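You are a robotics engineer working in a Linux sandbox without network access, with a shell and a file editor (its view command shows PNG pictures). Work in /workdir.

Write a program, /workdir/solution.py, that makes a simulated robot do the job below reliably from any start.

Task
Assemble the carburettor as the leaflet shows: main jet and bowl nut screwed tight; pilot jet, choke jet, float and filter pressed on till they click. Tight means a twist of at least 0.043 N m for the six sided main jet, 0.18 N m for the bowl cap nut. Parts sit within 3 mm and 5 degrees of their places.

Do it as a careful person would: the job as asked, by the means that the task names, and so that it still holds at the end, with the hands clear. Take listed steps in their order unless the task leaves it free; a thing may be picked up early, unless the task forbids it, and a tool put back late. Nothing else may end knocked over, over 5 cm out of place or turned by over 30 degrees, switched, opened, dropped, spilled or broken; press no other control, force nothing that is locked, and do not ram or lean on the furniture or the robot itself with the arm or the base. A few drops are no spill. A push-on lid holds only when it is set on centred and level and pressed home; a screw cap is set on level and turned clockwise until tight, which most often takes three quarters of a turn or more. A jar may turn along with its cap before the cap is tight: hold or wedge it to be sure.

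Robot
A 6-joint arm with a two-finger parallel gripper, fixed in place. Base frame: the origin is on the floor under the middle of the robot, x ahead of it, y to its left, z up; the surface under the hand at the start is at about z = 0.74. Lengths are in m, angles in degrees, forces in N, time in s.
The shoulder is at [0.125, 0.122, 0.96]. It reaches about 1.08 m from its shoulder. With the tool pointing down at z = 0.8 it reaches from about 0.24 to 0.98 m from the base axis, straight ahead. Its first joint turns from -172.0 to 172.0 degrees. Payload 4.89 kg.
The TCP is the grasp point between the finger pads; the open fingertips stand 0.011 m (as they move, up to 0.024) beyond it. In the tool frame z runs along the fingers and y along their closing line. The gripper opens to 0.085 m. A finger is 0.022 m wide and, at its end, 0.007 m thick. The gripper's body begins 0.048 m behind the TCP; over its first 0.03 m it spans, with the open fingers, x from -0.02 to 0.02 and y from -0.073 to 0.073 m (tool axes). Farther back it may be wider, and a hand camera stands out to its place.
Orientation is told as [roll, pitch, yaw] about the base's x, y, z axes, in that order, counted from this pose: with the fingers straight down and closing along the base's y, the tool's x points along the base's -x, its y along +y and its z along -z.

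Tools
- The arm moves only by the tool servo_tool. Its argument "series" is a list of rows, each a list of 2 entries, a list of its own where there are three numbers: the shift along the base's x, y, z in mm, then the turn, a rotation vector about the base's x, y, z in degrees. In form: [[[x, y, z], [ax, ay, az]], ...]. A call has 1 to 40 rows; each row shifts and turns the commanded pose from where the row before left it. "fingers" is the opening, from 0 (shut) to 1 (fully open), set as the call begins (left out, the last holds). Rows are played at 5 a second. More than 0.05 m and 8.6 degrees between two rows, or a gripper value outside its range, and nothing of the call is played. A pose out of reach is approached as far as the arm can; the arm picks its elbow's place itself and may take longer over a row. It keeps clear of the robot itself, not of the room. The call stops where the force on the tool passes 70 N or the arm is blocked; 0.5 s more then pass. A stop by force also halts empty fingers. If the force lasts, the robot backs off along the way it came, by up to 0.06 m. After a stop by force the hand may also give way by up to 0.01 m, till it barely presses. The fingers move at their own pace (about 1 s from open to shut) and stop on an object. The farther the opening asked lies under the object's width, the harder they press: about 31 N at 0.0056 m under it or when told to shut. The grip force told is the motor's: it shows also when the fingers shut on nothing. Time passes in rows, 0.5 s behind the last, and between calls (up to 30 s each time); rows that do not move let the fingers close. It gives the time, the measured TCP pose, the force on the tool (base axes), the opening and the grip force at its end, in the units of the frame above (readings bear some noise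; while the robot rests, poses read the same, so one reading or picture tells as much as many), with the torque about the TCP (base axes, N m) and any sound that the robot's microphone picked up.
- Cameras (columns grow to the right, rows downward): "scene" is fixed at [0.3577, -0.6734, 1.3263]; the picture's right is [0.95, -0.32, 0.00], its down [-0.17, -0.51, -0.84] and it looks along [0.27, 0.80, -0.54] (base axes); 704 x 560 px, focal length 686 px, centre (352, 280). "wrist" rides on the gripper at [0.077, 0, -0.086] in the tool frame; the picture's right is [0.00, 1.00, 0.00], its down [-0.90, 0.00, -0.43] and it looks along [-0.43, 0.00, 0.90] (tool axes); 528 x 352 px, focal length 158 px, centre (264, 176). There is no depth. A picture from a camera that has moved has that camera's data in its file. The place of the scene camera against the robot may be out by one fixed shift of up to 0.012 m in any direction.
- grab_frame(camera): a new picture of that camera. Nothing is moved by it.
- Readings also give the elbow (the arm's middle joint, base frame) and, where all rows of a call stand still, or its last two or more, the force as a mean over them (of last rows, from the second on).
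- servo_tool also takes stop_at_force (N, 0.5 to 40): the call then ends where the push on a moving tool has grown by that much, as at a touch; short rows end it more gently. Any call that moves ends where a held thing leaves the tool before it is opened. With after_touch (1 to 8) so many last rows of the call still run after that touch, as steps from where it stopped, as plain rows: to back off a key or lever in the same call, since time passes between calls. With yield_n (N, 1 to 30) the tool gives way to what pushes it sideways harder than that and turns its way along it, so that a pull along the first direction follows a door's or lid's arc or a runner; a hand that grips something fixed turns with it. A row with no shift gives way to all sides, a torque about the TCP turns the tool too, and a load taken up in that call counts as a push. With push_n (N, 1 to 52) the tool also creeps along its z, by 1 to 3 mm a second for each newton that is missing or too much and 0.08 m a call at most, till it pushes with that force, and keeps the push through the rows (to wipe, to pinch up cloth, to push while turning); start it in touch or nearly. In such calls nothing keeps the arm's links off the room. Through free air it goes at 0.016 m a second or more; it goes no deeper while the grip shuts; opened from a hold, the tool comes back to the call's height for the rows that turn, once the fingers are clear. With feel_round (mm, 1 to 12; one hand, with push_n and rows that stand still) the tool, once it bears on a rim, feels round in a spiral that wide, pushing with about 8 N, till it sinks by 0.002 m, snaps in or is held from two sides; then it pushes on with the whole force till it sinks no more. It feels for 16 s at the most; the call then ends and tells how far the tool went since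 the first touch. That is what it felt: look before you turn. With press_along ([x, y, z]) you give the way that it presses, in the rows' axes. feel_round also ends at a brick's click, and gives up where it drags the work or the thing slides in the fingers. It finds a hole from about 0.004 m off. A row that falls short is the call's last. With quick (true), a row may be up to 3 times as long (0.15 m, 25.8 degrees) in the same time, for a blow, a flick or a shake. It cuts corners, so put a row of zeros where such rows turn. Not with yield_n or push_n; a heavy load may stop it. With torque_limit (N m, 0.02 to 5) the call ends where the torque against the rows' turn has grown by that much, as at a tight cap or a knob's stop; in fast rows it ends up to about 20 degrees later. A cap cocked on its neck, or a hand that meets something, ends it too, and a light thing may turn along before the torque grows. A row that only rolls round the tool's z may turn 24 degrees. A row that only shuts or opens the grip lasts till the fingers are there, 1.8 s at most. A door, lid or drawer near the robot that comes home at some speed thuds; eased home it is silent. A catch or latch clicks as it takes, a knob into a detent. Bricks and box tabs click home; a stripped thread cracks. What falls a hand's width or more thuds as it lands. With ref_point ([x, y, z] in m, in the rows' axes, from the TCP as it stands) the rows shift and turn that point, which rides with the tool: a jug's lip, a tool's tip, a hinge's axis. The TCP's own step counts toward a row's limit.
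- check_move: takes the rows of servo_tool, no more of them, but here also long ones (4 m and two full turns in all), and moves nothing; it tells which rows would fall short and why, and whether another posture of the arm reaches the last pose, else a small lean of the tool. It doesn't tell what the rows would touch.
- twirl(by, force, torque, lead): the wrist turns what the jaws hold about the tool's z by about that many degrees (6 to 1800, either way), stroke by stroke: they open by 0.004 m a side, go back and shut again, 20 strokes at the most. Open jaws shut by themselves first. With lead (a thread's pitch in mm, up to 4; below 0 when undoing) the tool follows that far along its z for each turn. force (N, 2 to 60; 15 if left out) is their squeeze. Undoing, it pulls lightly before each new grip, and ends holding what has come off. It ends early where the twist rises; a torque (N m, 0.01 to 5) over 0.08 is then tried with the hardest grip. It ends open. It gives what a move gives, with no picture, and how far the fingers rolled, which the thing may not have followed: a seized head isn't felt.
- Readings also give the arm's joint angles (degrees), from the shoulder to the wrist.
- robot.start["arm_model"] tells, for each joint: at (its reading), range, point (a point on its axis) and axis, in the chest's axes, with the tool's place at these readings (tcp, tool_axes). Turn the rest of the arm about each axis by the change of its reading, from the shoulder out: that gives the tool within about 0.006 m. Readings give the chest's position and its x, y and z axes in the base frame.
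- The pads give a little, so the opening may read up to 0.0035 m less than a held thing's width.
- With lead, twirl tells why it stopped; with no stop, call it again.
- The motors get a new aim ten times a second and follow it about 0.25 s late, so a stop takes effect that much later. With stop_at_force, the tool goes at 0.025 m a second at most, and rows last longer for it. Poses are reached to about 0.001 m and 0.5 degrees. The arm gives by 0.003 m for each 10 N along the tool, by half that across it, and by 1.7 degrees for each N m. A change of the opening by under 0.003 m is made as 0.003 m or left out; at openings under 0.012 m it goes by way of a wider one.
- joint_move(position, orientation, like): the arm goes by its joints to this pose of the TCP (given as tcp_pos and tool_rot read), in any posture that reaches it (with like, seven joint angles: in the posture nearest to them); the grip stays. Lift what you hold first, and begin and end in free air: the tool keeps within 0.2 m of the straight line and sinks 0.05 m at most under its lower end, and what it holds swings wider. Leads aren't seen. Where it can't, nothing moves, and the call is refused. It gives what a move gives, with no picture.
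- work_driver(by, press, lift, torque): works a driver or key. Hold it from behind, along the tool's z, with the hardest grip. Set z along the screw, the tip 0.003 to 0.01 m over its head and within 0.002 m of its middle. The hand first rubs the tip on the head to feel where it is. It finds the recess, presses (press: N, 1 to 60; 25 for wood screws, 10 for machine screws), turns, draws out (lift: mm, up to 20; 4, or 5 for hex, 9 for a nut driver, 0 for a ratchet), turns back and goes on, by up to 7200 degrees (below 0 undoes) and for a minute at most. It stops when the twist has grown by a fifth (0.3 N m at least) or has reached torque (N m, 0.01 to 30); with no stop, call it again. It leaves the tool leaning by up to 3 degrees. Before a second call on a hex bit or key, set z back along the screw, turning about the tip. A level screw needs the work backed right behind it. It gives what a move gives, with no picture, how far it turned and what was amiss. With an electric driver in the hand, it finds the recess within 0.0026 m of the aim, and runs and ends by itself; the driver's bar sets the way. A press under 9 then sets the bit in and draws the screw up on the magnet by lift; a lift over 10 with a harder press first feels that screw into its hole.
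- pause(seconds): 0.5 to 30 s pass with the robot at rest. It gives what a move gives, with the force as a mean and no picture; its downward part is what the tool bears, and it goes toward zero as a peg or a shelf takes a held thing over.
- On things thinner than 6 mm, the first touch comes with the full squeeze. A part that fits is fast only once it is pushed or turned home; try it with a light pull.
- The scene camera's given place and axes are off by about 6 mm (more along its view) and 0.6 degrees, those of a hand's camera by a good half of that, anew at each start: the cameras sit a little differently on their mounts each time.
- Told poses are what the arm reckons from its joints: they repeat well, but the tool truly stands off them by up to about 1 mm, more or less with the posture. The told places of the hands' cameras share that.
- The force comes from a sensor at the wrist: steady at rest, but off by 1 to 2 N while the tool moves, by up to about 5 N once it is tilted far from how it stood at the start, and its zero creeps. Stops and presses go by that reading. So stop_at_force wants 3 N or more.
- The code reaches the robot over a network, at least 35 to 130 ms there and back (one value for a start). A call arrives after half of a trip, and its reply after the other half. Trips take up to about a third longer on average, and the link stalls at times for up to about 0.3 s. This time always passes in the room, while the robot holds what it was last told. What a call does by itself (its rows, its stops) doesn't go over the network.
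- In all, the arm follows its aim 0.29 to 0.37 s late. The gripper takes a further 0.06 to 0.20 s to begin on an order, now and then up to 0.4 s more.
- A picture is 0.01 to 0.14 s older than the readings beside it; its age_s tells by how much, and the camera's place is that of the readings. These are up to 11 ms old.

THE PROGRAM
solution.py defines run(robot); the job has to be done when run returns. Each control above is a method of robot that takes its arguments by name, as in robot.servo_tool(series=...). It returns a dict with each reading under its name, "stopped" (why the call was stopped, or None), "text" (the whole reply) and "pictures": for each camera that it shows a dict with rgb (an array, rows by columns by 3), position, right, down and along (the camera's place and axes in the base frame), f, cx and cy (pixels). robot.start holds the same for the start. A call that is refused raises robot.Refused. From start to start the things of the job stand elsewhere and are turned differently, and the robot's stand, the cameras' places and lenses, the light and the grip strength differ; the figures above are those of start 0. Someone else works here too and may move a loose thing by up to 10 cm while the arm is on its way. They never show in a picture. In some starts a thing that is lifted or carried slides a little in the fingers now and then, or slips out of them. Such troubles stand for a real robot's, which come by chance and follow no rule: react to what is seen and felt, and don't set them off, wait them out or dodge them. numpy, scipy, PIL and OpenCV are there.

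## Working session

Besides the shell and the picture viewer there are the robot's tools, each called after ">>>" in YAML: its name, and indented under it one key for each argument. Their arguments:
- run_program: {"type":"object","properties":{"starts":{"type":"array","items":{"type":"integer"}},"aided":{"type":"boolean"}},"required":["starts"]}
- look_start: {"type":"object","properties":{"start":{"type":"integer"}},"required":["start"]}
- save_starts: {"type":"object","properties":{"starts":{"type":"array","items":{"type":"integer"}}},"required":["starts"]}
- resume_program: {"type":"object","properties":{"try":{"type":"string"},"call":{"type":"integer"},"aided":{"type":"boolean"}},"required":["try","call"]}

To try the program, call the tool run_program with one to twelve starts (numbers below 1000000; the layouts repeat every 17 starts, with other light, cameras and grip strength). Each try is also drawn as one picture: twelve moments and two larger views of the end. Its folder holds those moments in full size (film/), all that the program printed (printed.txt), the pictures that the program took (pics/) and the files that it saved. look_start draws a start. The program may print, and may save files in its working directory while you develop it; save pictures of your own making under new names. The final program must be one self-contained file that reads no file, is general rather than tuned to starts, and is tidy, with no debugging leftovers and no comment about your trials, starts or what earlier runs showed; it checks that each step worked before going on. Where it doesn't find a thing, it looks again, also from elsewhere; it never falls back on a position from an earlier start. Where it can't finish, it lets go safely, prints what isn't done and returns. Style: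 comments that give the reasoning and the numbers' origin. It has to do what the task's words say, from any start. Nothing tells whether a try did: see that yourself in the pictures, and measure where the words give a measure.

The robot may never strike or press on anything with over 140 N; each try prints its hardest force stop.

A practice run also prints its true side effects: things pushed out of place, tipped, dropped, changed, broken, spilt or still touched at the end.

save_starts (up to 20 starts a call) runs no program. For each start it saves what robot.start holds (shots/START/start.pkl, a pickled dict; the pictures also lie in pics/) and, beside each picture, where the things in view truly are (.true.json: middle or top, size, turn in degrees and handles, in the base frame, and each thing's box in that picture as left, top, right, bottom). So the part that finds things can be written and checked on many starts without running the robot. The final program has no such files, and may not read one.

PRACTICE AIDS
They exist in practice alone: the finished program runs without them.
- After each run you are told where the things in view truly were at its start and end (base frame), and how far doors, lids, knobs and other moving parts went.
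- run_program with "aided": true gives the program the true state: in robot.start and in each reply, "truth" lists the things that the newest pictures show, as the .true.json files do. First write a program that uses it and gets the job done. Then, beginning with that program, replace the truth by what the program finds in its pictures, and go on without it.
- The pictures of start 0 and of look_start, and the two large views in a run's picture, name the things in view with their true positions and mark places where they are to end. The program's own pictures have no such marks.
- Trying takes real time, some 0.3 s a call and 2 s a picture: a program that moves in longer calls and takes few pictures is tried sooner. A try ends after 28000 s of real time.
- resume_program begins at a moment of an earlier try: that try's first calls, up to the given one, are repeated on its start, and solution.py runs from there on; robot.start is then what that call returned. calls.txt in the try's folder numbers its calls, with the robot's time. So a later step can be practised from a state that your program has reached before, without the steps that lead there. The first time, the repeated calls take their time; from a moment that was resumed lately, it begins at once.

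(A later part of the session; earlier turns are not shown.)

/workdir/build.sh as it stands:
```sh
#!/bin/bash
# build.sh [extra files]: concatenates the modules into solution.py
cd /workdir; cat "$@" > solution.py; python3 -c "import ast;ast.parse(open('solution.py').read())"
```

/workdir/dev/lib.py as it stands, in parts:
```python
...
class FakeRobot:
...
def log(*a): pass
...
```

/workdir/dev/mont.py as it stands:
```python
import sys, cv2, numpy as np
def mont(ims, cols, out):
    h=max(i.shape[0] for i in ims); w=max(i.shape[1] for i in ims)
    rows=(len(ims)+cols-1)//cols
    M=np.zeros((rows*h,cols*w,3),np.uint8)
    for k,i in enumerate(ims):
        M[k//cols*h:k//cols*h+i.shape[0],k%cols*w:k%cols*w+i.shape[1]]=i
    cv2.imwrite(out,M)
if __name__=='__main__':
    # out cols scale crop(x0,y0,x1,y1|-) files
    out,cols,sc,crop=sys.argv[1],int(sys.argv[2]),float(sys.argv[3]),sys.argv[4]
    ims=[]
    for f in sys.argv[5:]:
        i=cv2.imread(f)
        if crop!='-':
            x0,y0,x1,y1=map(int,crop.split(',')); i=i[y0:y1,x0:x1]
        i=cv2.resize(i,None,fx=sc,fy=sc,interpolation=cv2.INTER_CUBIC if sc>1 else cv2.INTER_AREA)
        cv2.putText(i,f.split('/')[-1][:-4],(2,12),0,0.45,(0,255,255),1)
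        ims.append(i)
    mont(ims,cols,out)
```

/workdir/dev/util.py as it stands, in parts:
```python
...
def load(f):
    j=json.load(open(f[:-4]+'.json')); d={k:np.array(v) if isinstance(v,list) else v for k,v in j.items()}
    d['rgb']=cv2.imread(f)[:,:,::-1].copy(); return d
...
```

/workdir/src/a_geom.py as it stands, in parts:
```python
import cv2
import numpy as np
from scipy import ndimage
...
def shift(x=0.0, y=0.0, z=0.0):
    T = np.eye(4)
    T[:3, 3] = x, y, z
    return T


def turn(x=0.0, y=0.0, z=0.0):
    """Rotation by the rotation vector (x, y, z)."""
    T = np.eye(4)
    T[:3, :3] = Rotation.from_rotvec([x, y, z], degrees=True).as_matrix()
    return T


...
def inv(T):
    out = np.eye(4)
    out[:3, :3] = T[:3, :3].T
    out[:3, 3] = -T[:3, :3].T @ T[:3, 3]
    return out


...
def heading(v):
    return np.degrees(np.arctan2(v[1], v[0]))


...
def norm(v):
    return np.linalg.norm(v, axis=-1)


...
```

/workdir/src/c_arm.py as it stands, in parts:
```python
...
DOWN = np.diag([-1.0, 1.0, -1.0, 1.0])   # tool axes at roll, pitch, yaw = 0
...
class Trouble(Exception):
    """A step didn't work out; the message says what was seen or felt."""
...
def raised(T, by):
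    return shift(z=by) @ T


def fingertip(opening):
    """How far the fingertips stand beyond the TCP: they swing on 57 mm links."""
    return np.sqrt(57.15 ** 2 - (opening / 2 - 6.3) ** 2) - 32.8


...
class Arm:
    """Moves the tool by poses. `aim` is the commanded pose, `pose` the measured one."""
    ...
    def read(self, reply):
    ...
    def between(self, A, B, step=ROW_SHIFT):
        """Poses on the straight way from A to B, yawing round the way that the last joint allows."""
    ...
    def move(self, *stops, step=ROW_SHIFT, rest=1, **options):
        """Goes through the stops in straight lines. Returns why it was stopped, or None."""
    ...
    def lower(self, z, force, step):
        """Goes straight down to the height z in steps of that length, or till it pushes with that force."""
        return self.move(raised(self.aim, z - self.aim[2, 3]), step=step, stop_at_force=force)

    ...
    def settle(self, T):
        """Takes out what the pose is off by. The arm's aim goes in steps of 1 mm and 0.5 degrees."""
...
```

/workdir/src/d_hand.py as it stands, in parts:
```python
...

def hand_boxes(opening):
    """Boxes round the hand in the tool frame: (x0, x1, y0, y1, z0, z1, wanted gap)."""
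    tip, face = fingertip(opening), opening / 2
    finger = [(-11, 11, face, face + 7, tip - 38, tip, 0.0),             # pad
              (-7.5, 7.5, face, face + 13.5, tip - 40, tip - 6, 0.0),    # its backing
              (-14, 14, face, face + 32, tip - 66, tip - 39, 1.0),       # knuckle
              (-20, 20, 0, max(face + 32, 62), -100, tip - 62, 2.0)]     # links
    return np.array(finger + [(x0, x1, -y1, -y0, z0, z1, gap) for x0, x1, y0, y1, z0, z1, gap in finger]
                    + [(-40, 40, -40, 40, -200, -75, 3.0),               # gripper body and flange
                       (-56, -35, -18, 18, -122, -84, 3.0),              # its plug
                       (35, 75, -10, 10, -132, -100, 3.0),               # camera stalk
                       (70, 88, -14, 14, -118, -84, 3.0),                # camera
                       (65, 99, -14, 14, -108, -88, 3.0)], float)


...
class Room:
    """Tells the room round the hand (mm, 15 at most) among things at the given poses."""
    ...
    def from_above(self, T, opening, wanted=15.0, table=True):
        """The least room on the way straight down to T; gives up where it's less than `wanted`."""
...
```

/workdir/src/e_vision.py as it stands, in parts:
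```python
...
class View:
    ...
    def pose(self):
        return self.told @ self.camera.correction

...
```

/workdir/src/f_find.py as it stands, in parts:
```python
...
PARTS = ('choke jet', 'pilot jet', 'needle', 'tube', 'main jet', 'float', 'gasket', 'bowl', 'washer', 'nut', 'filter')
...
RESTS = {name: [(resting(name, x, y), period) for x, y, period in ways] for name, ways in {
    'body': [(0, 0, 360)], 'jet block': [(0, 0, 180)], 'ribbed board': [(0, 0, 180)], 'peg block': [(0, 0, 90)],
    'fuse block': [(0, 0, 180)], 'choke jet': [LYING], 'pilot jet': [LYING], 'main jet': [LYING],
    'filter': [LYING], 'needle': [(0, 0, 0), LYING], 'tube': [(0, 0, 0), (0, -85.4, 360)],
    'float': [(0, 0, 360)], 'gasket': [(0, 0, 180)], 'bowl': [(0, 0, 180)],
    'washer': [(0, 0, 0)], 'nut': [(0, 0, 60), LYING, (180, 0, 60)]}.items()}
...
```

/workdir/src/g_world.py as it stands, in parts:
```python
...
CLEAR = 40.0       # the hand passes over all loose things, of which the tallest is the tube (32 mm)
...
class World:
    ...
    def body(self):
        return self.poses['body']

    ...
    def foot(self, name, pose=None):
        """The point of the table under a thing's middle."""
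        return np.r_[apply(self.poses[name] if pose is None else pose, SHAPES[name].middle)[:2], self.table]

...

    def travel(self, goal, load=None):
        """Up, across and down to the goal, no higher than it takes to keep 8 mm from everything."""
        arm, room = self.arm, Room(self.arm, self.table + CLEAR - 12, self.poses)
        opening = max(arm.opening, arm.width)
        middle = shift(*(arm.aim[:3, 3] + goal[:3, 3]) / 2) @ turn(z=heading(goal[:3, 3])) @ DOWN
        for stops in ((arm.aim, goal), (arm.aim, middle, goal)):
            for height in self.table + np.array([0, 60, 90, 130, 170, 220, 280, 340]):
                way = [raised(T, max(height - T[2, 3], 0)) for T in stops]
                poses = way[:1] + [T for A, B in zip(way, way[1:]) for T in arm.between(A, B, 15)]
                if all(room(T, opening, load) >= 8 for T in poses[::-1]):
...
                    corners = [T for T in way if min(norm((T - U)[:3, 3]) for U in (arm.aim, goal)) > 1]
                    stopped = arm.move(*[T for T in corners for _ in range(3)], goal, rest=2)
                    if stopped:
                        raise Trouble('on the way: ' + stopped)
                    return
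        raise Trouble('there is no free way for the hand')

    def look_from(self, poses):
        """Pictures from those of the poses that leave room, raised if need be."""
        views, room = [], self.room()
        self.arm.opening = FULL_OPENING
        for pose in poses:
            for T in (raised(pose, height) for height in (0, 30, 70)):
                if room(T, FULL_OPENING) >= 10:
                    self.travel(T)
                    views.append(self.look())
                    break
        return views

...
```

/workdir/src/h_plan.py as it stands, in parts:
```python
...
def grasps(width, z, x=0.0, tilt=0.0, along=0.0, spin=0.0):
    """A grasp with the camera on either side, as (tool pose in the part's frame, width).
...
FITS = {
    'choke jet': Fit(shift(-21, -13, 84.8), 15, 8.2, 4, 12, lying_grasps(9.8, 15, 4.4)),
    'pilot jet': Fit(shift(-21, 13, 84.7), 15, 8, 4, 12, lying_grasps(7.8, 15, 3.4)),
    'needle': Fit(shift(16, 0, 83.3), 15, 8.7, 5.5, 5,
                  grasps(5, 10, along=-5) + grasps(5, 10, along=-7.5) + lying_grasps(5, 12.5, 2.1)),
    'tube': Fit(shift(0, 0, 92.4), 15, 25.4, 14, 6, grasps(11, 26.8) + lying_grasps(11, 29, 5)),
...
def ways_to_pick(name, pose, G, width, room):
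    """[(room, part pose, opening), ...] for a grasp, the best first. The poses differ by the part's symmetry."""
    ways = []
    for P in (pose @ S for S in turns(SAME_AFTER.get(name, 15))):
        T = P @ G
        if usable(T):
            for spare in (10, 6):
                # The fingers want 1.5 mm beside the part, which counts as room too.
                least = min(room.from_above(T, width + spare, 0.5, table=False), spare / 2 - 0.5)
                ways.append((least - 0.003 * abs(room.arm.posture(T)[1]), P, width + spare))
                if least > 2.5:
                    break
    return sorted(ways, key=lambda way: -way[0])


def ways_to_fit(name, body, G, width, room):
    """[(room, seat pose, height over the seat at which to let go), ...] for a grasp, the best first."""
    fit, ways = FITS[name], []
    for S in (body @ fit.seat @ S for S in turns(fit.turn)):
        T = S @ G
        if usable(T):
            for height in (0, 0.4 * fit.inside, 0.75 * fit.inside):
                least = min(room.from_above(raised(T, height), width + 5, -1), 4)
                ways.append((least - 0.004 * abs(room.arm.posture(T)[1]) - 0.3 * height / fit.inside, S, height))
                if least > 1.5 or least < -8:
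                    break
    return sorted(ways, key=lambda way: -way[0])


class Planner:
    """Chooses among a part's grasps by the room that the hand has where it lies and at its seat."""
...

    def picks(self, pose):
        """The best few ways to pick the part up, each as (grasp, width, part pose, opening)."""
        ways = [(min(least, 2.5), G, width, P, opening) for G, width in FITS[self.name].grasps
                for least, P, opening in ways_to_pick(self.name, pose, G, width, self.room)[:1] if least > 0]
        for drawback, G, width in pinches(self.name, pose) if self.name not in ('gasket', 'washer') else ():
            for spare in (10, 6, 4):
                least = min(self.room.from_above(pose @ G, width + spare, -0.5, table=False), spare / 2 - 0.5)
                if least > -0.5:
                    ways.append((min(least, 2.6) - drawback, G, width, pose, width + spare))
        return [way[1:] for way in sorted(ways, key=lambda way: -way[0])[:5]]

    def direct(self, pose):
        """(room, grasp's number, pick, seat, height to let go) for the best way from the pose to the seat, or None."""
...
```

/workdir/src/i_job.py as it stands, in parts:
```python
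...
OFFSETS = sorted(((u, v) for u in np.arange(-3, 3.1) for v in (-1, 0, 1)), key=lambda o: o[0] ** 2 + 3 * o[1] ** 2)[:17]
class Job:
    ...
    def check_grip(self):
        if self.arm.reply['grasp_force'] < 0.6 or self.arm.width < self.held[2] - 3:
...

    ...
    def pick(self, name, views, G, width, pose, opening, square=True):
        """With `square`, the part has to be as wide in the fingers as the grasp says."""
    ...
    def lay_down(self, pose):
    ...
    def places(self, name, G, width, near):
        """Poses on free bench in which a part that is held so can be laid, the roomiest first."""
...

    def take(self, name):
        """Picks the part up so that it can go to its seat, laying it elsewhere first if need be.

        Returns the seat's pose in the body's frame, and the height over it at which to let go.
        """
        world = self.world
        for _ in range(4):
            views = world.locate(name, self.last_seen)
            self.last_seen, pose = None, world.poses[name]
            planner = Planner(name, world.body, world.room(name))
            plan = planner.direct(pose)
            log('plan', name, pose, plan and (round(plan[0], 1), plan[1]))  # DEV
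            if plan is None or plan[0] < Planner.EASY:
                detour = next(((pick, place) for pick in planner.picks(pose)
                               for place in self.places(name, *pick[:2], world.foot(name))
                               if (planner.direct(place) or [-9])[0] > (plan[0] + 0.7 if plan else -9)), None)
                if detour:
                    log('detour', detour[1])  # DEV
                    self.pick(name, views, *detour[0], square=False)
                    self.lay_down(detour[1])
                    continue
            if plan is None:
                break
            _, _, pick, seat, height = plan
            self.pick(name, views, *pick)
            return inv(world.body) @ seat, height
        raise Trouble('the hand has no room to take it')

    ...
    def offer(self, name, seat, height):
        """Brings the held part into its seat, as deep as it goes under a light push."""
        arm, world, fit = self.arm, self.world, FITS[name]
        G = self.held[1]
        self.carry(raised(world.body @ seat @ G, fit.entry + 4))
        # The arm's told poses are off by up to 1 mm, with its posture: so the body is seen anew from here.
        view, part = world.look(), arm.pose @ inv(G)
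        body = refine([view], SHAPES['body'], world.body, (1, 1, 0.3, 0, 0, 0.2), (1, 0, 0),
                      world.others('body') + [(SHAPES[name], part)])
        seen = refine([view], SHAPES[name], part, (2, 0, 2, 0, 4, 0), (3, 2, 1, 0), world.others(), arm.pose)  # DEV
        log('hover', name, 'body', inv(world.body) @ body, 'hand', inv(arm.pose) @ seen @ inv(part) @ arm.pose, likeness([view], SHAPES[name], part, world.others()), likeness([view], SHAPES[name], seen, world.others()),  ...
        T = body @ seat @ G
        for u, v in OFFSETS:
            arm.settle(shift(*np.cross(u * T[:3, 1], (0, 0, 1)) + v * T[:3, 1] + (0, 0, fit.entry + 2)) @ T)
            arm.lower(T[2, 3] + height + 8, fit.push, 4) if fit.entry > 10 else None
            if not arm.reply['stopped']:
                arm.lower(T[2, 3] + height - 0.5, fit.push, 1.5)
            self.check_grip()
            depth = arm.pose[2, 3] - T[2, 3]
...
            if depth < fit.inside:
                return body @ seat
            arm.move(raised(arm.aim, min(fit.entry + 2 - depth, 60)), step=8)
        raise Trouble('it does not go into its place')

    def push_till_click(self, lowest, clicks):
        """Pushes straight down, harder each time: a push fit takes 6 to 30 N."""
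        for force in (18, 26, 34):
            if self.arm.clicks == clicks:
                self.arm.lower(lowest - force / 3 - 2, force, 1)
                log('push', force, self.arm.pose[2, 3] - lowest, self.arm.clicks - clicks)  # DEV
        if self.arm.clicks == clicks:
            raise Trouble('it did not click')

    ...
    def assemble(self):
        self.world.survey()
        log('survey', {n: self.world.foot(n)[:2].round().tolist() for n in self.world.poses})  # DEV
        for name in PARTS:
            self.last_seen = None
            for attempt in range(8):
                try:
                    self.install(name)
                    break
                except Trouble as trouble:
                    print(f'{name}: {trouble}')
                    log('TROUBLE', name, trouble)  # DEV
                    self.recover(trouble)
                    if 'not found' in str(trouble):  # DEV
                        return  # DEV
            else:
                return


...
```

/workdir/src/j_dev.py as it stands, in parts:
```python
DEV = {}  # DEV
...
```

>>> run_program:
  starts: [0,1,3,5,10,13]
  aided: true

```text
start 0: the program ran to its end; ended at 1347 s after 848 calls; force stops 13, the hardest at 74 N; side effects: none; picture: runs/030_start0/film.png
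truly, at the start (base frame, m): float needle middle [0.62, -0.171, 0.748], turned 69.0 degrees; emulsion tube middle [0.758, -0.099, 0.756], turned -44.0 degrees; bowl gasket middle [0.638, -0.254, 0.755], turned -113.0 degrees; drilled float bowl middle [0.547, -0.055, 0.756], turned 2.0 degrees; fibre washer middle [0.637, 0.098, 0.758], turned -92.0 degrees; pilot jet middle [0.654, -0.159, 0.744], turned -40.0 degrees; choke jet middle [0.608, -0.018, 0.745], turned -142.0 degrees; six sided main jet middle [0.716, 0.134, 0.744], turned -11.0 degrees; twin float middle [0.74, 0.241, 0.749], turned 53.0 degrees; bowl cap nut middle [0.725, -0.173, 0.751], turned -139.0 degrees; fuel filter middle [0.623, -0.069, 0.751], turned -137.0 degrees; ribbed board middle [0.638, -0.254, 0.747], turned -113.0 degrees; jet block middle [0.614, 0.144, 0.748], turned -92.0 degrees; peg block middle [0.74, -0.31, 0.748], turned -90.0 degrees
truly, at the end (base frame, m): float needle middle [0.6, -0.159, 0.748], turned 76.0 degrees; emulsion tube middle [0.758, -0.099, 0.756], turned -44.0 degrees; bowl gasket middle [0.638, -0.254, 0.755], turned -113.0 degrees; drilled float bowl middle [0.547, -0.055, 0.756], turned 2.0 degrees; fibre washer middle [0.637, 0.098, 0.758], turned -92.0 degrees; pilot jet middle [0.679, -0.027, 0.835], turned -121.0 degrees; choke jet middle [0.679, -0.053, 0.835], turned -108.0 degrees; six sided main jet middle [0.716, 0.134, 0.744], turned -11.0 degrees; twin float middle [0.74, 0.241, 0.749], turned 53.0 degrees; bowl cap nut middle [0.725, -0.173, 0.751], turned -139.0 degrees; fuel filter middle [0.623, -0.069, 0.751], turned -137.0 degrees; ribbed board middle [0.638, -0.254, 0.747], turned -113.0 degrees; peg block middle [0.74, -0.31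, 0.748], turned -90.0 degrees; jet block middle [0.614, 0.144, 0.748], turned -92.0 degrees; slotted block middle [0.68, -0.485, 0.748], turned -90.0 degrees; carburettor leaflet middle [0.904, 0.051, 0.873], turned -91.0 degrees
pilot jet: it slipped out of the fingers
needle: it does not go into its place
needle: it does not go into its place
needle: it does not go into its place
needle: it does not go into its place
needle: it does not go into its place
needle: it does not go into its place
needle: it does not go into its place
needle: it does not go into its place
Not fitted: needle, tube, main jet, float, gasket, bowl, washer, nut, filter

start 1: the program ran to its end; ended at 1236 s after 774 calls; force stops 75, the hardest at 76 N; side effects: none; picture: runs/030_start1/film.png
truly, at the start (base frame, m): emulsion tube middle [0.833, 0.175, 0.756], turned 50.0 degrees; bowl gasket middle [0.668, -0.132, 0.755], turned -79.0 degrees; drilled float bowl middle [0.767, -0.065, 0.756], turned -55.0 degrees; fibre washer middle [0.653, 0.259, 0.758], turned -73.0 degrees; pilot jet middle [0.824, 0.081, 0.744], turned 16.0 degrees; choke jet middle [0.637, 0.052, 0.745], turned 177.0 degrees; six sided main jet middle [0.831, 0.002, 0.744], turned 63.0 degrees; twin float middle [0.537, 0.122, 0.749], turned 82.0 degrees; bowl cap nut middle [0.564, -0.031, 0.751], turned 45.0 degrees; fuel filter middle [0.555, -0.2, 0.751], turned -131.0 degrees; jet block middle [0.616, 0.295, 0.748], turned -73.0 degrees; ribbed board middle [0.668, -0.132, 0.747], turned -79.0 degrees; carburettor leaflet middle [0.968, 0.147, 0.873], turned -92.0 degrees
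truly, at the end (base frame, m): float needle middle [0.579, 0.039, 0.743], turned -90.0 degrees; emulsion tube middle [0.833, 0.175, 0.756], turned 50.0 degrees; bowl gasket middle [0.668, -0.132, 0.755], turned -79.0 degrees; drilled float bowl middle [0.767, -0.065, 0.756], turned -55.0 degrees; fibre washer middle [0.653, 0.259, 0.758], turned -73.0 degrees; pilot jet middle [0.679, 0.073, 0.835], turned 79.0 degrees; choke jet middle [0.679, 0.047, 0.835], turned -129.0 degrees; six sided main jet middle [0.831, 0.002, 0.744], turned 63.0 degrees; twin float middle [0.537, 0.122, 0.749], turned 82.0 degrees; bowl cap nut middle [0.564, -0.031, 0.751], turned 45.0 degrees; fuel filter middle [0.555, -0.2, 0.751], turned -131.0 degrees; ribbed board middle [0.668, -0.132, 0.747], turned -79.0 degrees; jet block middle [0.616, 0.295, 0.748], turned -73.0 degrees; peg block middle [0.74, -0.21, 0.748], turned -90.0 degrees; ten amp fuse middle [0.653, -0.34, 0.759], turned -90.0 degrees; carburettor leaflet middle [0.968, 0.147, 0.873], turned -92.0 degrees
needle: it does not go into its place
needle: it does not go into its place
needle: it does not go into its place
needle: it does not go into its place
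needle: it does not go into its place
needle: it does not go into its place
needle: it slipped out of the fingers
needle: it does not go into its place
Not fitted: needle, tube, main jet, float, gasket, bowl, washer, nut, filter

start 3: the program ran to its end; ended at 967 s after 603 calls; force stops 11, the hardest at 74 N; side effects: none; picture: runs/030_start3/film.png
truly, at the start (base frame, m): float needle middle [0.606, -0.033, 0.748], turned -65.0 degrees; emulsion tube middle [0.789, -0.114, 0.756], turned -12.0 degrees; bowl gasket middle [0.55, -0.119, 0.755], turned -101.0 degrees; drilled float bowl middle [0.758, -0.212, 0.756], turned -109.0 degrees; fibre washer middle [0.66, 0.069, 0.758], turned -95.0 degrees; pilot jet middle [0.778, 0.138, 0.744], turned 49.0 degrees; choke jet middle [0.753, 0.062, 0.745], turned 164.0 degrees; six sided main jet middle [0.81, -0.067, 0.744], turned 180.0 degrees; twin float middle [0.533, 0.072, 0.749], turned 100.0 degrees; bowl cap nut middle [0.595, -0.33, 0.751], turned 46.0 degrees; fuel filter middle [0.639, -0.298, 0.751], turned 171.0 degrees; ribbed board middle [0.55, -0.119, 0.747], turned -101.0 degrees; peg block middle [0.687, -0.312, 0.748], turned -110.0 degrees; jet block middle [0.64, 0.116, 0.748], turned -95.0 degrees
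truly, at the end (base frame, m): float needle middle [0.66, -0.18, 0.748], turned 16.0 degrees; emulsion tube middle [0.789, -0.114, 0.756], turned -12.0 degrees; bowl gasket middle [0.55, -0.119, 0.755], turned -101.0 degrees; drilled float bowl middle [0.758, -0.212, 0.756], turned -109.0 degrees; fibre washer middle [0.66, 0.069, 0.758], turned -95.0 degrees; pilot jet middle [0.679, -0.027, 0.835], turned 163.0 degrees; choke jet middle [0.679, -0.053, 0.835], turned -174.0 degrees; six sided main jet middle [0.81, -0.067, 0.744], turned 180.0 degrees; twin float middle [0.533, 0.072, 0.749], turned 100.0 degrees; bowl cap nut middle [0.595, -0.33, 0.751], turned 46.0 degrees; fuel filter middle [0.639, -0.298, 0.751], turned 171.0 degrees; peg block middle [0.687, -0.312, 0.748], turned -110.0 degrees; ribbed board middle [0.55, -0.119, 0.747], turned -101.0 degrees; carburettor leaflet middle [0.947, -0.122, 0.873], turned -91.0 degrees; ten amp fuse middle [0.653, -0.44, 0.759], turned -90.0 degrees; fifteen amp fuse middle [0.707, -0.44, 0.759], turned -90.0 degrees
needle: on the way: stopped in row 20: the force on the tool passed its limit at 70 N (the readings are from after the stop); the commanded pose is now the measured one
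needle: on the way: stopped in row 17: the force on the tool passed its limit at 70 N (the readings are from after the stop); the commanded pose is now the measured one
needle: it does not go into its place
needle: on the way: stopped in row 17: the force on the tool passed its limit at 70 N (the readings are from after the stop); the commanded pose is now the measured one
needle: it does not go into its place
needle: it does not go into its place
needle: it does not go into its place
needle: it does not go into its place
Not fitted: needle, tube, main jet, float, gasket, bowl, washer, nut, filter

start 5: the program ran to its end; ended at 773 s after 459 calls; force stops 15, the hardest at 79 N; side effects: none; picture: runs/030_start5/film.png
truly, at the start (base frame, m): emulsion tube middle [0.729, 0.017, 0.756], turned 70.0 degrees; bowl gasket middle [0.541, -0.14, 0.755], turned -99.0 degrees; drilled float bowl middle [0.73, -0.211, 0.756], turned 101.0 degrees; fibre washer middle [0.608, 0.151, 0.758], turned -84.0 degrees; pilot jet middle [0.496, 0.044, 0.744], turned 86.0 degrees; choke jet middle [0.527, 0.017, 0.745], turned -107.0 degrees; six sided main jet middle [0.571, 0.269, 0.744], turned -148.0 degrees; twin float middle [0.753, 0.198, 0.749], turned -84.0 degrees; bowl cap nut middle [0.5, -0.279, 0.751], turned 23.0 degrees; fuel filter middle [0.621, -0.299, 0.751], turned 125.0 degrees; ribbed board middle [0.541, -0.14, 0.747], turned -99.0 degrees; peg block middle [0.673, -0.341, 0.748], turned -86.0 degrees
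truly, at the end (base frame, m): emulsion tube middle [0.729, 0.017, 0.756], turned 70.0 degrees; bowl gasket middle [0.541, -0.14, 0.755], turned -99.0 degrees; drilled float bowl middle [0.73, -0.211, 0.756], turned 101.0 degrees; fibre washer middle [0.608, 0.151, 0.758], turned -84.0 degrees; pilot jet middle [0.629, -0.027, 0.835], turned 123.0 degrees; choke jet middle [0.629, -0.053, 0.835], turned -123.0 degrees; six sided main jet middle [0.571, 0.269, 0.744], turned -148.0 degrees; twin float middle [0.753, 0.198, 0.749], turned -84.0 degrees; bowl cap nut middle [0.5, -0.279, 0.751], turned 23.0 degrees; fuel filter middle [0.621, -0.299, 0.751], turned 125.0 degrees; ribbed board middle [0.541, -0.14, 0.747], turned -99.0 degrees; peg block middle [0.673, -0.341, 0.748], turned -86.0 degrees; fifteen amp fuse middle [0.657, -0.44, 0.759], turned -90.0 degrees; ten amp fuse middle [0.603, -0.44, 0.759], turned -90.0 degrees; twenty amp fuse middle [0.657, -0.47, 0.759], turned -90.0 degrees; thirty amp fuse middle [0.603, -0.47, 0.759], turned -90.0 degrees
needle: on the way: stopped in row 17: the force on the tool passed its limit at 70 N (the readings are from after the stop); the commanded pose is now the measured one
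needle: on the way: stopped in row 17: the force on the tool passed its limit at 70 N (the readings are from after the stop); the commanded pose is now the measured one
needle: it does not go into its place
needle: on the way: stopped in row 17: the force on the tool passed its limit at 70 N (the readings are from after the stop); the commanded pose is now the measured one
needle: on the way: stopped in row 17: the force on the tool passed its limit at 70 N (the readings are from after the stop); the commanded pose is now the measured one
needle: it does not go into its place
needle: on the way: stopped in row 17: the force on the tool passed its limit at 70 N (the readings are from after the stop); the commanded pose is now the measured one
needle: it does not go into its place
Not fitted: needle, tube, main jet, float, gasket, bowl, washer, nut, filter

start 10: the program ran to its end; ended at 1280 s after 758 calls; force stops 22, the hardest at 80 N; side effects: none; picture: runs/030_start10/film.png
truly, at the start (base frame, m): float needle middle [0.574, -0.187, 0.748], turned -95.0 degrees; emulsion tube middle [0.592, -0.031, 0.756], turned 61.0 degrees; bowl gasket middle [0.59, -0.279, 0.755], turned -101.0 degrees; drilled float bowl middle [0.495, -0.051, 0.756], turned 28.0 degrees; fibre washer middle [0.702, 0.069, 0.758], turned -56.0 degrees; pilot jet middle [0.573, -0.071, 0.744], turned -107.0 degrees; choke jet middle [0.737, -0.084, 0.745], turned -61.0 degrees; six sided main jet middle [0.563, -0.156, 0.744], turned -28.0 degrees; twin float middle [0.525, 0.227, 0.749], turned -156.0 degrees; bowl cap nut middle [0.659, -0.293, 0.751], turned 81.0 degrees; fuel filter middle [0.457, -0.136, 0.751], turned -173.0 degrees; ribbed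 board middle [0.59, -0.279, 0.747], turned -101.0 degrees; peg block middle [0.69, -0.36, 0.748], turned -90.0 degrees
truly, at the end (base frame, m): float needle middle [0.69, -0.23, 0.748], turned -109.0 degrees; emulsion tube middle [0.592, -0.031, 0.756], turned 61.0 degrees; bowl gasket middle [0.59, -0.279, 0.755], turned -101.0 degrees; drilled float bowl middle [0.495, -0.051, 0.756], turned 28.0 degrees; fibre washer middle [0.702, 0.069, 0.758], turned -56.0 degrees; pilot jet middle [0.629, -0.077, 0.835], turned 133.0 degrees; choke jet middle [0.629, -0.103, 0.835], turned -87.0 degrees; six sided main jet middle [0.563, -0.156, 0.744], turned -28.0 degrees; twin float middle [0.525, 0.227, 0.749], turned -156.0 degrees; bowl cap nut middle [0.659, -0.293, 0.751], turned 81.0 degrees; fuel filter middle [0.457, -0.136, 0.751], turned -173.0 degrees; peg block middle [0.69, -0.36, 0.748], turned -90.0 degrees; ribbed board middle [0.59, -0.279, 0.747], turned -101.0 degrees; fifteen amp fuse middle [0.657, -0.49, 0.759], turned -90.0 degrees; ten amp fuse middle [0.603, -0.49, 0.759], turned -90.0 degrees; twenty amp fuse middle [0.657, -0.52, 0.759], turned -90.0 degrees
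needle: it does not go into its place
needle: it does not go into its place
needle: it does not go into its place
needle: on the way: stopped in row 18: the force on the tool passed its limit at 70 N (the readings are from after the stop); the commanded pose is now the measured one
needle: it does not go into its place
needle: it does not go into its place
needle: it does not go into its place
needle: it does not go into its place
Not fitted: needle, tube, main jet, float, gasket, bowl, washer, nut, filter

start 13: the program ran to its end; ended at 1092 s after 679 calls; force stops 10, the hardest at 73 N; side effects: none; picture: runs/030_start13/film.png
truly, at the start (base frame, m): emulsion tube middle [0.688, -0.072, 0.756], turned -28.0 degrees; bowl gasket middle [0.349, -0.375, 0.755], turned -145.0 degrees; drilled float bowl middle [0.452, -0.264, 0.756], turned 30.0 degrees; fibre washer middle [0.572, -0.238, 0.758], turned -142.0 degrees; pilot jet middle [0.693, -0.302, 0.744], turned 70.0 degrees; choke jet middle [0.652, -0.318, 0.745], turned -122.0 degrees; six sided main jet middle [0.49, -0.357, 0.75], turned 135.0 degrees; twin float middle [0.778, -0.296, 0.749], turned -136.0 degrees; bowl cap nut middle [0.341, -0.531, 0.751], turned -49.0 degrees; fuel filter middle [0.491, -0.464, 0.751], turned 150.0 degrees; jet block middle [0.592, -0.191, 0.748], turned -142.0 degrees
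truly, at the end (base frame, m): emulsion tube middle [0.688, -0.072, 0.756], turned -28.0 degrees; bowl gasket middle [0.349, -0.375, 0.755], turned -145.0 degrees; drilled float bowl middle [0.452, -0.264, 0.756], turned 30.0 degrees; fibre washer middle [0.572, -0.238, 0.758], turned -142.0 degrees; pilot jet middle [0.532, -0.358, 0.835], turned 73.0 degrees; choke jet middle [0.513, -0.376, 0.835], turned -166.0 degrees; six sided main jet middle [0.49, -0.357, 0.75], turned 135.0 degrees; twin float middle [0.778, -0.296, 0.749], turned -136.0 degrees; bowl cap nut middle [0.341, -0.531, 0.751], turned -49.0 degrees; fuel filter middle [0.491, -0.464, 0.751], turned 150.0 degrees; peg block middle [0.375, -0.601, 0.748], turned -135.0 degrees; carburettor leaflet middle [0.674, -0.591, 0.873], turned -137.0 degrees; ribbed board middle [0.349, -0.375, 0.747], turned -145.0 degrees; fifteen amp fuse middle [0.26, -0.67, 0.759], turned -135.0 degrees; ten amp fuse middle [0.221, -0.631, 0.759], turned -135.0 degrees; twenty amp fuse middle [0.238, -0.691, 0.759], turned -135.0 degrees
needle: on the way: stopped in row 35: the force on the tool passed its limit at 70 N (the readings are from after the stop); the commanded pose is now the measured one
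needle: it does not go into its place
needle: it does not go into its place
needle: it does not go into its place
needle: it does not go into its place
needle: on the way: stopped in row 20: the force on the tool passed its limit at 70 N (the readings are from after the stop); the commanded pose is now the measured one
needle: it does not go into its place
needle: it does not go into its place
Not fitted: needle, tube, main jet, float, gasket, bowl, washer, nut, filter
```

```bash
cd /workdir; grep -E 'needle|felt|at part|SHORT' runs/030_start5/log.txt | sed -e 's/ the force on the tool/ F/' | cut -c1-150 | sed -n '1,34p'; echo; grep -hE 'plan needle' runs/030_start*/log.txt | awk '{print $NF}' | sort | uniq -c; grep -hE 'lifted|hover (choke|pilot)|felt|offer (choke|pilot)' runs/030_start*/log.txt | awk '/needle/{next}1' | grep -E 'offer|felt' | cut -c6-90 | head -40
```

```text
  46 p15 survey {'body': [650.0, -40.0], 'leaflet': [919.0, 13.0], 'other leaflet': [891.0, -719.0], 'fuse block': [630.0, -485.0], 'jet block': [577.
  84 p18 felt -0.17
  84 p18 at part <0.7,-0.3,0.1|0.1,-0.1,0.1>  F
 139 p24 felt -0.31
 139 p24 at part <0.2,0.4,0.5|-0.2,-0.1,-0.3>  F
 173 p29   see needle [0.58, 0.21, 0.21, 0.19]
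 173 p29 plan needle <640.9,-177.0,740.2|0.0,-0.0,0.2> (np.float64(2.3), 10)
 184 p30 last look needle 0.86 
 191 p30 felt -0.12
 191 p30 at part <0.0,-0.3,-0.3|-0.0,-0.1,-0.3>  F
 193 p30 grip needle 5.00 22.70
 198 p32 TROUBLE needle on the way: stopped in row 17: F passed its limit at 70 N (the readings are from after the stop); the commanded pose is now th
 208 p32 laid needle -0.42
 218 p34   see needle [0.46, 0.16, 0.15, 0.15]
 218 p34 plan needle <629.8,-180.5,740.2|-0.0,-0.0,0.8> (np.float64(2.3), 10)
 230 p35 last look needle 0.77 
 235 p35 felt -0.12
 235 p35 at part <-0.1,0.1,-0.4|0.1,0.1,-0.2>  F
 237 p35 grip needle 5.00 23.00
 242 p37 TROUBLE needle on the way: stopped in row 17: F passed its limit at 70 N (the readings are from after the stop); the commanded pose is now th
 252 p37 laid needle -0.02
 262 p39   see needle [0.56, 0.22, 0.22, 0.21]
 262 p39 plan needle <630.1,-181.5,740.2|0.0,-0.0,-0.3> (np.float64(2.3), 10)
 272 p40 last look needle 0.84 
 278 p40 felt -0.02
 278 p40 at part <0.1,-0.2,-0.2|0.0,0.1,-0.0>  F
 280 p40 grip needle 5.00 23.50
 286 p43 hover needle body <-0.1,0.0,0.1|-0.0,-0.0,-0.0> hand <0.0,0.0,-0.0|0.0,0.0,-0.0> None None TRUE 0.5,0.3,0.0 tilt 0
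 288 p43 offer needle 0.00 0 <1.4,0.5,21.1|-0.4,0.5,-0.2> -2.3,-0.8,7.9  F
 292 p43 offer needle -1.00 0 <1.9,1.0,20.9|-0.2,-0.1,-0.0> -1.1,-0.7,4.4  F
 297 p43 offer needle 1.00 0 <7.5,2.0,17.4|0.4,-0.5,0.0> -1.3,-2.4,4.0  F
 302 p43 offer needle 0.00 -1 <8.4,1.2,16.6|0.4,-1.2,-0.2> -1.1,-2.0,4.0  F
 307 p43 offer needle 0.00 1 <7.3,2.0,17.5|0.0,-0.9,0.2> 0.7,-2.5,4.3  F
 312 p43 offer needle -2.00 0 <7.0,1.3,17.2|0.4,-1.3,0.1> -0.3,-2.3,4.3  F

     47 10)
      1 4)
p23 felt -0.83
p26 offer choke jet 0.00 0 <-0.3,0.1,1.9|0.4,-0.0,-0.5> 4.8,-1.7,0.9 None
p29 felt -0.63
p36 felt -0.73
p39 offer pilot jet 0.00 0 <-0.4,-0.5,6.3|0.1,0.6,0.1> -4.2,-2.2,8.8 None
p39 offer pilot jet -1.00 0 <-0.5,-0.3,2.3|0.1,-0.2,0.2> -1.8,-0.8,-1.0 None
p42 felt -0.58
p48 felt -0.58
p54 felt -0.58
p60 felt -0.88
p66 felt -0.58
p72 felt -0.48
p78 felt -0.78
p84 felt -0.68
p18 felt -0.26
p23 felt -0.66
p26 offer choke jet 0.00 0 <-0.2,-0.0,0.9|0.1,-0.1,0.0> -0.2,2.6,2.4 None
p34 felt -0.46
p37 offer pilot jet 0.00 0 <-0.5,-0.3,2.2|0.4,-0.1,0.4> 0.9,-2.2,1.6 None
p40 felt -0.21
p46 felt -0.31
p52 felt -0.41
p58 felt -0.61
p64 felt -0.31
p70 felt -0.41
p76 felt -0.51
p83 felt -0.63
p18 felt -0.28
p23 felt 0.06
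p26 offer choke jet 0.00 0 <0.2,0.3,1.1|0.1,-0.3,-0.3> 1.9,2.1,2.5 None
p29 felt -0.68
p34 felt -0.42
p37 offer pilot jet 0.00 0 <-0.3,-0.1,1.1|0.0,-0.1,0.2> 1.3,0.5,0.2 None
p40 felt -0.69
p46 felt -0.59
p52 felt -0.59
p58 felt -0.69
p63 felt -0.59
p69 felt -0.49
p75 felt -0.59
```

```bash
cd /workdir && python3 - <<'EOF'
p='src/d_hand.py'; s=open(p).read()
old=s[s.index("def hand_boxes("):s.index("    return np.array(finger")]
s=s.replace(old,'''def hand_boxes(opening):
    """Boxes round the hand in the tool frame: (x0, x1, y0, y1, z0, z1, wanted gap).

    With a pair of openings, they hold the fingers all the way between the two.
    """
    face, wide = np.min(opening) / 2, np.max(opening) / 2
    tip, short = fingertip(2 * face), fingertip(2 * wide)
    finger = [(-11, 11, face, wide + 7, short - 38, tip, 0.0),               # pad
              (-7.5, 7.5, face, wide + 13.5, short - 40, tip - 6, 0.0),      # its backing
              (-14, 14, face, wide + 32, short - 66, tip - 39, 1.0),         # knuckle
              (-20, 20, 0, max(wide + 32, 62), -100, tip - 62, 2.0)]         # links
''')
open(p,'w').write(s)

p='src/h_plan.py'; s=open(p).read()
s=s.replace("room.from_above(T, width + spare, 0.5, table=False)","room.from_above(T, (width, width + spare), 0.5, table=False)")
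s=s.replace("room.from_above(raised(T, height), width + 5, -1)","room.from_above(raised(T, height), (width, width + 5), -1)")
s=s.replace("self.room.from_above(pose @ G, width + spare, -0.5, table=False)","self.room.from_above(pose @ G, (width, width + spare), -0.5, table=False)")
s=s.replace("15, 8.7, 5.5,","15, 8.7, 6.2,")
open(p,'w').write(s)

p='src/g_world.py'; s=open(p).read()
old=s[s.index("    def travel("):s.index("    def look_from(")]
s=s.replace(old,'''    def travel(self, goal, load=None):
        """Up, across and down to the goal, no higher than it takes to keep 8 mm from everything.

        Nearer than that, the hand goes slowly and stops at a touch.
        """
        arm, room = self.arm, Room(self.arm, self.table + CLEAR - 12, self.poses)
        opening = arm.opening, arm.width
        above = next((T for T in (raised(goal, z) for z in range(0, 200, 8)) if room(T, opening, load) >= 8), goal)
        middle = shift(*(arm.aim[:3, 3] + goal[:3, 3]) / 2) @ turn(z=heading(goal[:3, 3])) @ DOWN
        for stops in ((arm.aim, above), (arm.aim, middle, above)):
            for height in self.table + np.array([0, 60, 90, 130, 170, 220, 280, 340]):
                way = [raised(T, max(height - T[2, 3], 0)) for T in stops]
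                poses = way[:1] + [T for A, B in zip(way, way[1:]) for T in arm.between(A, B, 15)]
                if all(room(T, opening, load) >= 8 for T in poses[::-1]):
                    # The arm lags behind its aim, so it rests for two rows at each corner, lest that be cut.
                    corners = [T for T in way if min(norm((T - U)[:3, 3]) for U in (arm.aim, above)) > 1]
                    if (arm.move(*[T for T in corners for _ in range(3)], above, rest=2)
                            or above[2, 3] > goal[2, 3] and arm.lower(goal[2, 3], 6, 5)):
                        raise Trouble('the hand met something on its way')
                    return
        raise Trouble('there is no free way for the hand')

''')
open(p,'w').write(s)

p='src/i_job.py'; s=open(p).read()
old=s[s.index("        T = body @ seat @ G\n"):s.index("    def push_till_click(")]
s=s.replace(old,'''        T, clear = body @ seat @ G, fit.entry + 3
        for u, v in OFFSETS:
            arm.settle(shift(*np.cross(u * T[:3, 1], (0, 0, 1)) + v * T[:3, 1] + (0, 0, clear)) @ T)
            if fit.entry < 15 or not arm.lower(T[2, 3] + height + 8, fit.push, 4):
                arm.lower(T[2, 3] + height - 0.5, fit.push, 1.5)
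            self.check_grip()
            depth = arm.pose[2, 3] - T[2, 3]
            log('offer', name, u, v, inv(body @ seat) @ arm.pose @ inv(G), arm.force, arm.reply['stopped'])  # DEV
            if depth < fit.inside:
                return body @ seat
            if depth > fit.entry + 3:
                break
            clear = max(clear, depth + 2)
            arm.move(raised(arm.aim, clear - depth), step=8)
        raise Trouble('it does not go into its place')

''')
s=s.replace("fit.entry + 4))","fit.entry + 6))")
s=s.replace("for attempt in range(8):","for attempt in range(5):")
open(p,'w').write(s)
EOF
cat > dev/t13.py <<'EOF'
from lib import *
a=Arm(FakeRobot(0))
bx,by,lx=700,-40,110
B=shift(bx,by,740); poses={'body':B,'leaflet':B@shift(lx,50,0)}
for n in PARTS:
    room=Room(a,740,poses); s=''
    for G,w in FITS[n].grasps[::2]:
        W=ways_to_fit(n,B,G,w,room)
        s+=' %.1f@%.0f(%d)'%(W[0][0],W[0][2],heading(-(inv(B)@W[0][1]@G)[:3,2]+1e-3*(inv(B)@W[0][1]@G)[:3,0])) if W else ' -'
    print('%-9s'%n,s)
    poses[n]=B@FITS[n].seat
EOF
cd dev; python3 t13.py; grep -hE '^ *[0-9]+ p[0-9]+ (gripped|lifted|hover|TROUBLE)' ../runs/030_start0/log.txt | sed 's/body <.*> hand <.*> //' | cut -c6-80 | head -42 | paste - - - | column -t -s$'\t' | cut -c1-200
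```

```text
choke jet  0.7@3(-75) 1.3@3(-75) 0.3@3(-75) 1.6@3(-75) -0.5@2(-75)
pilot jet  1.4@3(75) 1.3@2(75) 0.6@3(75) 1.7@2(75) -0.3@3(59)
needle     -0.7@5(165) -0.7@5(180) -3.2@0(-59) -3.2@0(-59) -3.3@2(-59) -3.2@0(-59) -3.2@2(-59)
tube       3.9@6(165) 2.6@10(-30) 3.5@10(-15) 1.3@10(-45) 3.8@10(-14) 0.2@10(-90)
main jet   0.7@4(-45) 1.3@4(-15) 0.2@4(-45) 1.6@4(-14) -0.4@4(45)
float      3.9@0(180)
gasket     0.6@0(89) 0.9@0(179) 0.9@1(89) 1.2@1(179)
bowl       3.9@0(179) 3.7@0(89) 3.9@0(179) 3.7@0(89)
washer     -0.6@3(165) 2.4@3(165)
nut        4.0@0(165) 4.0@0(165) 2.2@0(-15) -
filter     3.9@0(-59) 3.9@0(-59) 3.9@0(-59) 3.9@0(-59) 3.9@0(-75)bash: column: command not found
```

```bash
cd /workdir/dev; grep -hE '^ *[0-9]+ p[0-9]+ (gripped|lifted|hover|TROUBLE)' ../runs/030_start0/log.txt | sed -E 's/body <.*> hand <.*> [^T]*//; s/^ *[0-9]+ p[0-9]+ //; s/TRUE //' | cut -c1-44 | head -30 | paste - - - -; cat > t20.py <<'EOF'
from lib import *
j=Job(FakeRobot(0)); w=j.world; w.poses,w.bench=pickle.load(open('/workdir/dev/stock0.pkl','rb')); w.table=w.body[2,3]
for name,k in (('needle',1),('tube',1),('nut',1),('nut',2),('gasket',0),('washer',0)):
    for n in PARTS[:PARTS.index(name)]: w.poses[n]=w.body@FITS[n].seat
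    for yaw in (0,100,200):
        t=time.time(); pose=w.poses[name]=w.body@shift(-110,-120,0)@turn(z=yaw)@RESTS[name][k][0]; s=''
        for _ in range(3):
            pl=Planner(name,w.body,w.room(name)); plan=pl.direct(pose)
            if plan: s+=' plan %.1f/%d'%plan[:2]; break
            det=next(((pick,place) for pick in pl.picks(pose) for place in j.places(name,*pick[:2],w.foot(name)) if pl.direct(place)),None)
            if not det: s+=' NONE'; break
            pose=w.poses[name]=det[1]; s+=' ->axis z %.1f'%pose[2,2]
        print(name,k,yaw,s,'%.0fs'%(time.time()-t),flush=True)
EOF
timeout 550 python3 t20.py
```

```text
gripped -0.0,0.1,-0.6 tilt 90	lifted 0.4,-0.0,-0.1 tilt 90	gripped 0.8,0.2,0.2 tilt 90	lifted 1.0,-0.1,-0.2 tilt 90
hover choke jet -0.7,0.5,-1.1 tilt 3	gripped -0.0,-0.9,-0.0 tilt 90	lifted 0.3,-0.7,-0.0 tilt 90	TROUBLE pilot jet it slipped out of the fing
gripped -0.3,0.1,0.1 tilt 90	lifted 0.1,0.3,-0.0 tilt 90	hover pilot jet 0.2,-0.3,-0.2 tilt 0	gripped -0.1,0.4,0.1 tilt 1
lifted 0.2,0.3,-0.1 tilt 1	hover needle 0.3,0.5,0.1 tilt 1	TROUBLE needle it does not go into its place	gripped -0.6,-0.3,0.1 tilt 4
lifted -0.7,-0.5,-0.1 tilt 4	hover needle 0.0,0.1,-0.3 tilt 4	TROUBLE needle it does not go into its place	gripped -0.5,0.7,0.1 tilt 2
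lifted -0.3,0.6,0.2 tilt 2	hover needle 0.3,0.3,0.0 tilt 2	TROUBLE needle it does not go into its place	gripped -0.2,0.3,0.4 tilt 2
lifted 0.1,0.1,0.3 tilt 2	hover needle 0.5,0.5,-0.8 tilt 0	TROUBLE needle it does not go into its place	gripped -0.1,0.1,0.0 tilt 2
lifted -0.0,0.1,-0.2 tilt 2	hover needle -0.3,0.2,-0.1 tilt 2		
needle 1 0  ->axis z 1.0 plan 2.3/0 41s
needle 1 100  ->axis z 1.0 plan 2.3/0 33s
needle 1 200  NONE 51s
tube 1 0  plan 4.4/2 1s
tube 1 100  plan 4.1/2 1s
tube 1 200  plan 3.7/3 1s
nut 1 0  plan 4.4/4 0s
nut 1 100  plan 4.4/5 1s
nut 1 200  ->axis z 0.0 plan 4.4/4 6s
nut 2 0  ->axis z 0.0 plan 4.4/4 10s
nut 2 100  ->axis z 0.0 plan 4.4/4 10s
nut 2 200  ->axis z 0.0 plan 4.4/4 12s
gasket 0 0  plan 3.0/4 0s
gasket 0 100  plan 3.0/4 0s
gasket 0 200  plan 3.0/4 0s
washer 0 0  NONE 1s
washer 0 100  NONE 1s
washer 0 200  NONE 1s
```

```bash
cd /workdir && python3 - <<'EOF'
p='src/i_job.py'; s=open(p).read()
old=s[s.index("            if plan is None or plan[0] < Planner.EASY:"):s.index("            if plan is None:\n")]
s=s.replace(old,'''            detour = self.detour(planner, pose, plan) if plan is None or plan[0] < Planner.EASY else None
            if detour:
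                log('detour', detour[1])  # DEV
                self.pick(name, views, *detour[0], square=False)
                self.lay_down(detour[1])
                continue
''')
s=s.replace('''    def take(self, name):''','''    def detour(self, planner, pose, plan):
        """A way to pick the part up, and a place to lay it from which it is easier to take."""
        ways = []
        for pick in planner.picks(pose):
            for place in islice(self.places(planner.name, *pick[:2], pose[:3, 3]), 24):
                better = planner.direct(place)
                if better and better[0] > (plan[0] + 0.7 if plan else 0):
                    return pick, place
                ways.append((pick, place))
        # It may take two moves: first to where more grasps have room, then upright.
        return max(ways[:24], key=lambda way: len(planner.own_picks(way[1]))) if ways and not plan else None

    def take(self, name):''')
open(p,'w').write(s)
p='src/h_plan.py'; s=open(p).read()
old=s[s.index("    def picks(self, pose):"):s.index("        for drawback, G, width in pinches")]
s=s.replace(old,'''    def own_picks(self, pose):
        return [(min(least, 2.5), G, width, P, opening) for G, width in FITS[self.name].grasps
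                for least, P, opening in ways_to_pick(self.name, pose, G, width, self.room)[:1] if least > 0]

    def picks(self, pose):
        """The best few ways to pick the part up, each as (grasp, width, part pose, opening)."""
        ways = self.own_picks(pose)
''')
s=s.replace("key=lambda way: -way[0])[:5]]","key=lambda way: -way[0])[:10]]")
open(p,'w').write(s)
p='src/a_geom.py'; s=open(p).read()
s=s.replace("import cv2\n","from itertools import islice\n\nimport cv2\n")
open(p,'w').write(s)
EOF
./build.sh src/[a-j]_*.py && cd dev && timeout 200 python3 - <<'EOF'
from lib import *
j=Job(FakeRobot(0)); w=j.world; w.poses,w.bench=pickle.load(open('/workdir/dev/stock0.pkl','rb')); w.table=w.body[2,3]
for name,k,yaw in (('needle',1,200),('washer',0,0)):
    for n in PARTS[:PARTS.index(name)]: w.poses[n]=w.body@FITS[n].seat
    t=time.time(); pose=w.poses[name]=w.body@shift(-110,-120,0)@turn(z=yaw)@RESTS[name][k][0]; s=''
    for _ in range(3):
        pl=Planner(name,w.body,w.room(name)); plan=pl.direct(pose)
        if plan: s+=' plan %.1f/%d'%plan[:2]; break
        det=j.detour(pl,pose,plan)
        if not det: s+=' NONE'; break
        pose=w.poses[name]=det[1]; s+=' ->axis z %.1f'%pose[2,2]
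    print(name,k,yaw,s,'%.0fs'%(time.time()-t),flush=True)
EOF
```

```text
needle 1 200  ->axis z 0.0 ->axis z 1.0 plan 2.3/0 50s
washer 0 0  plan 4.5/2 1s
```

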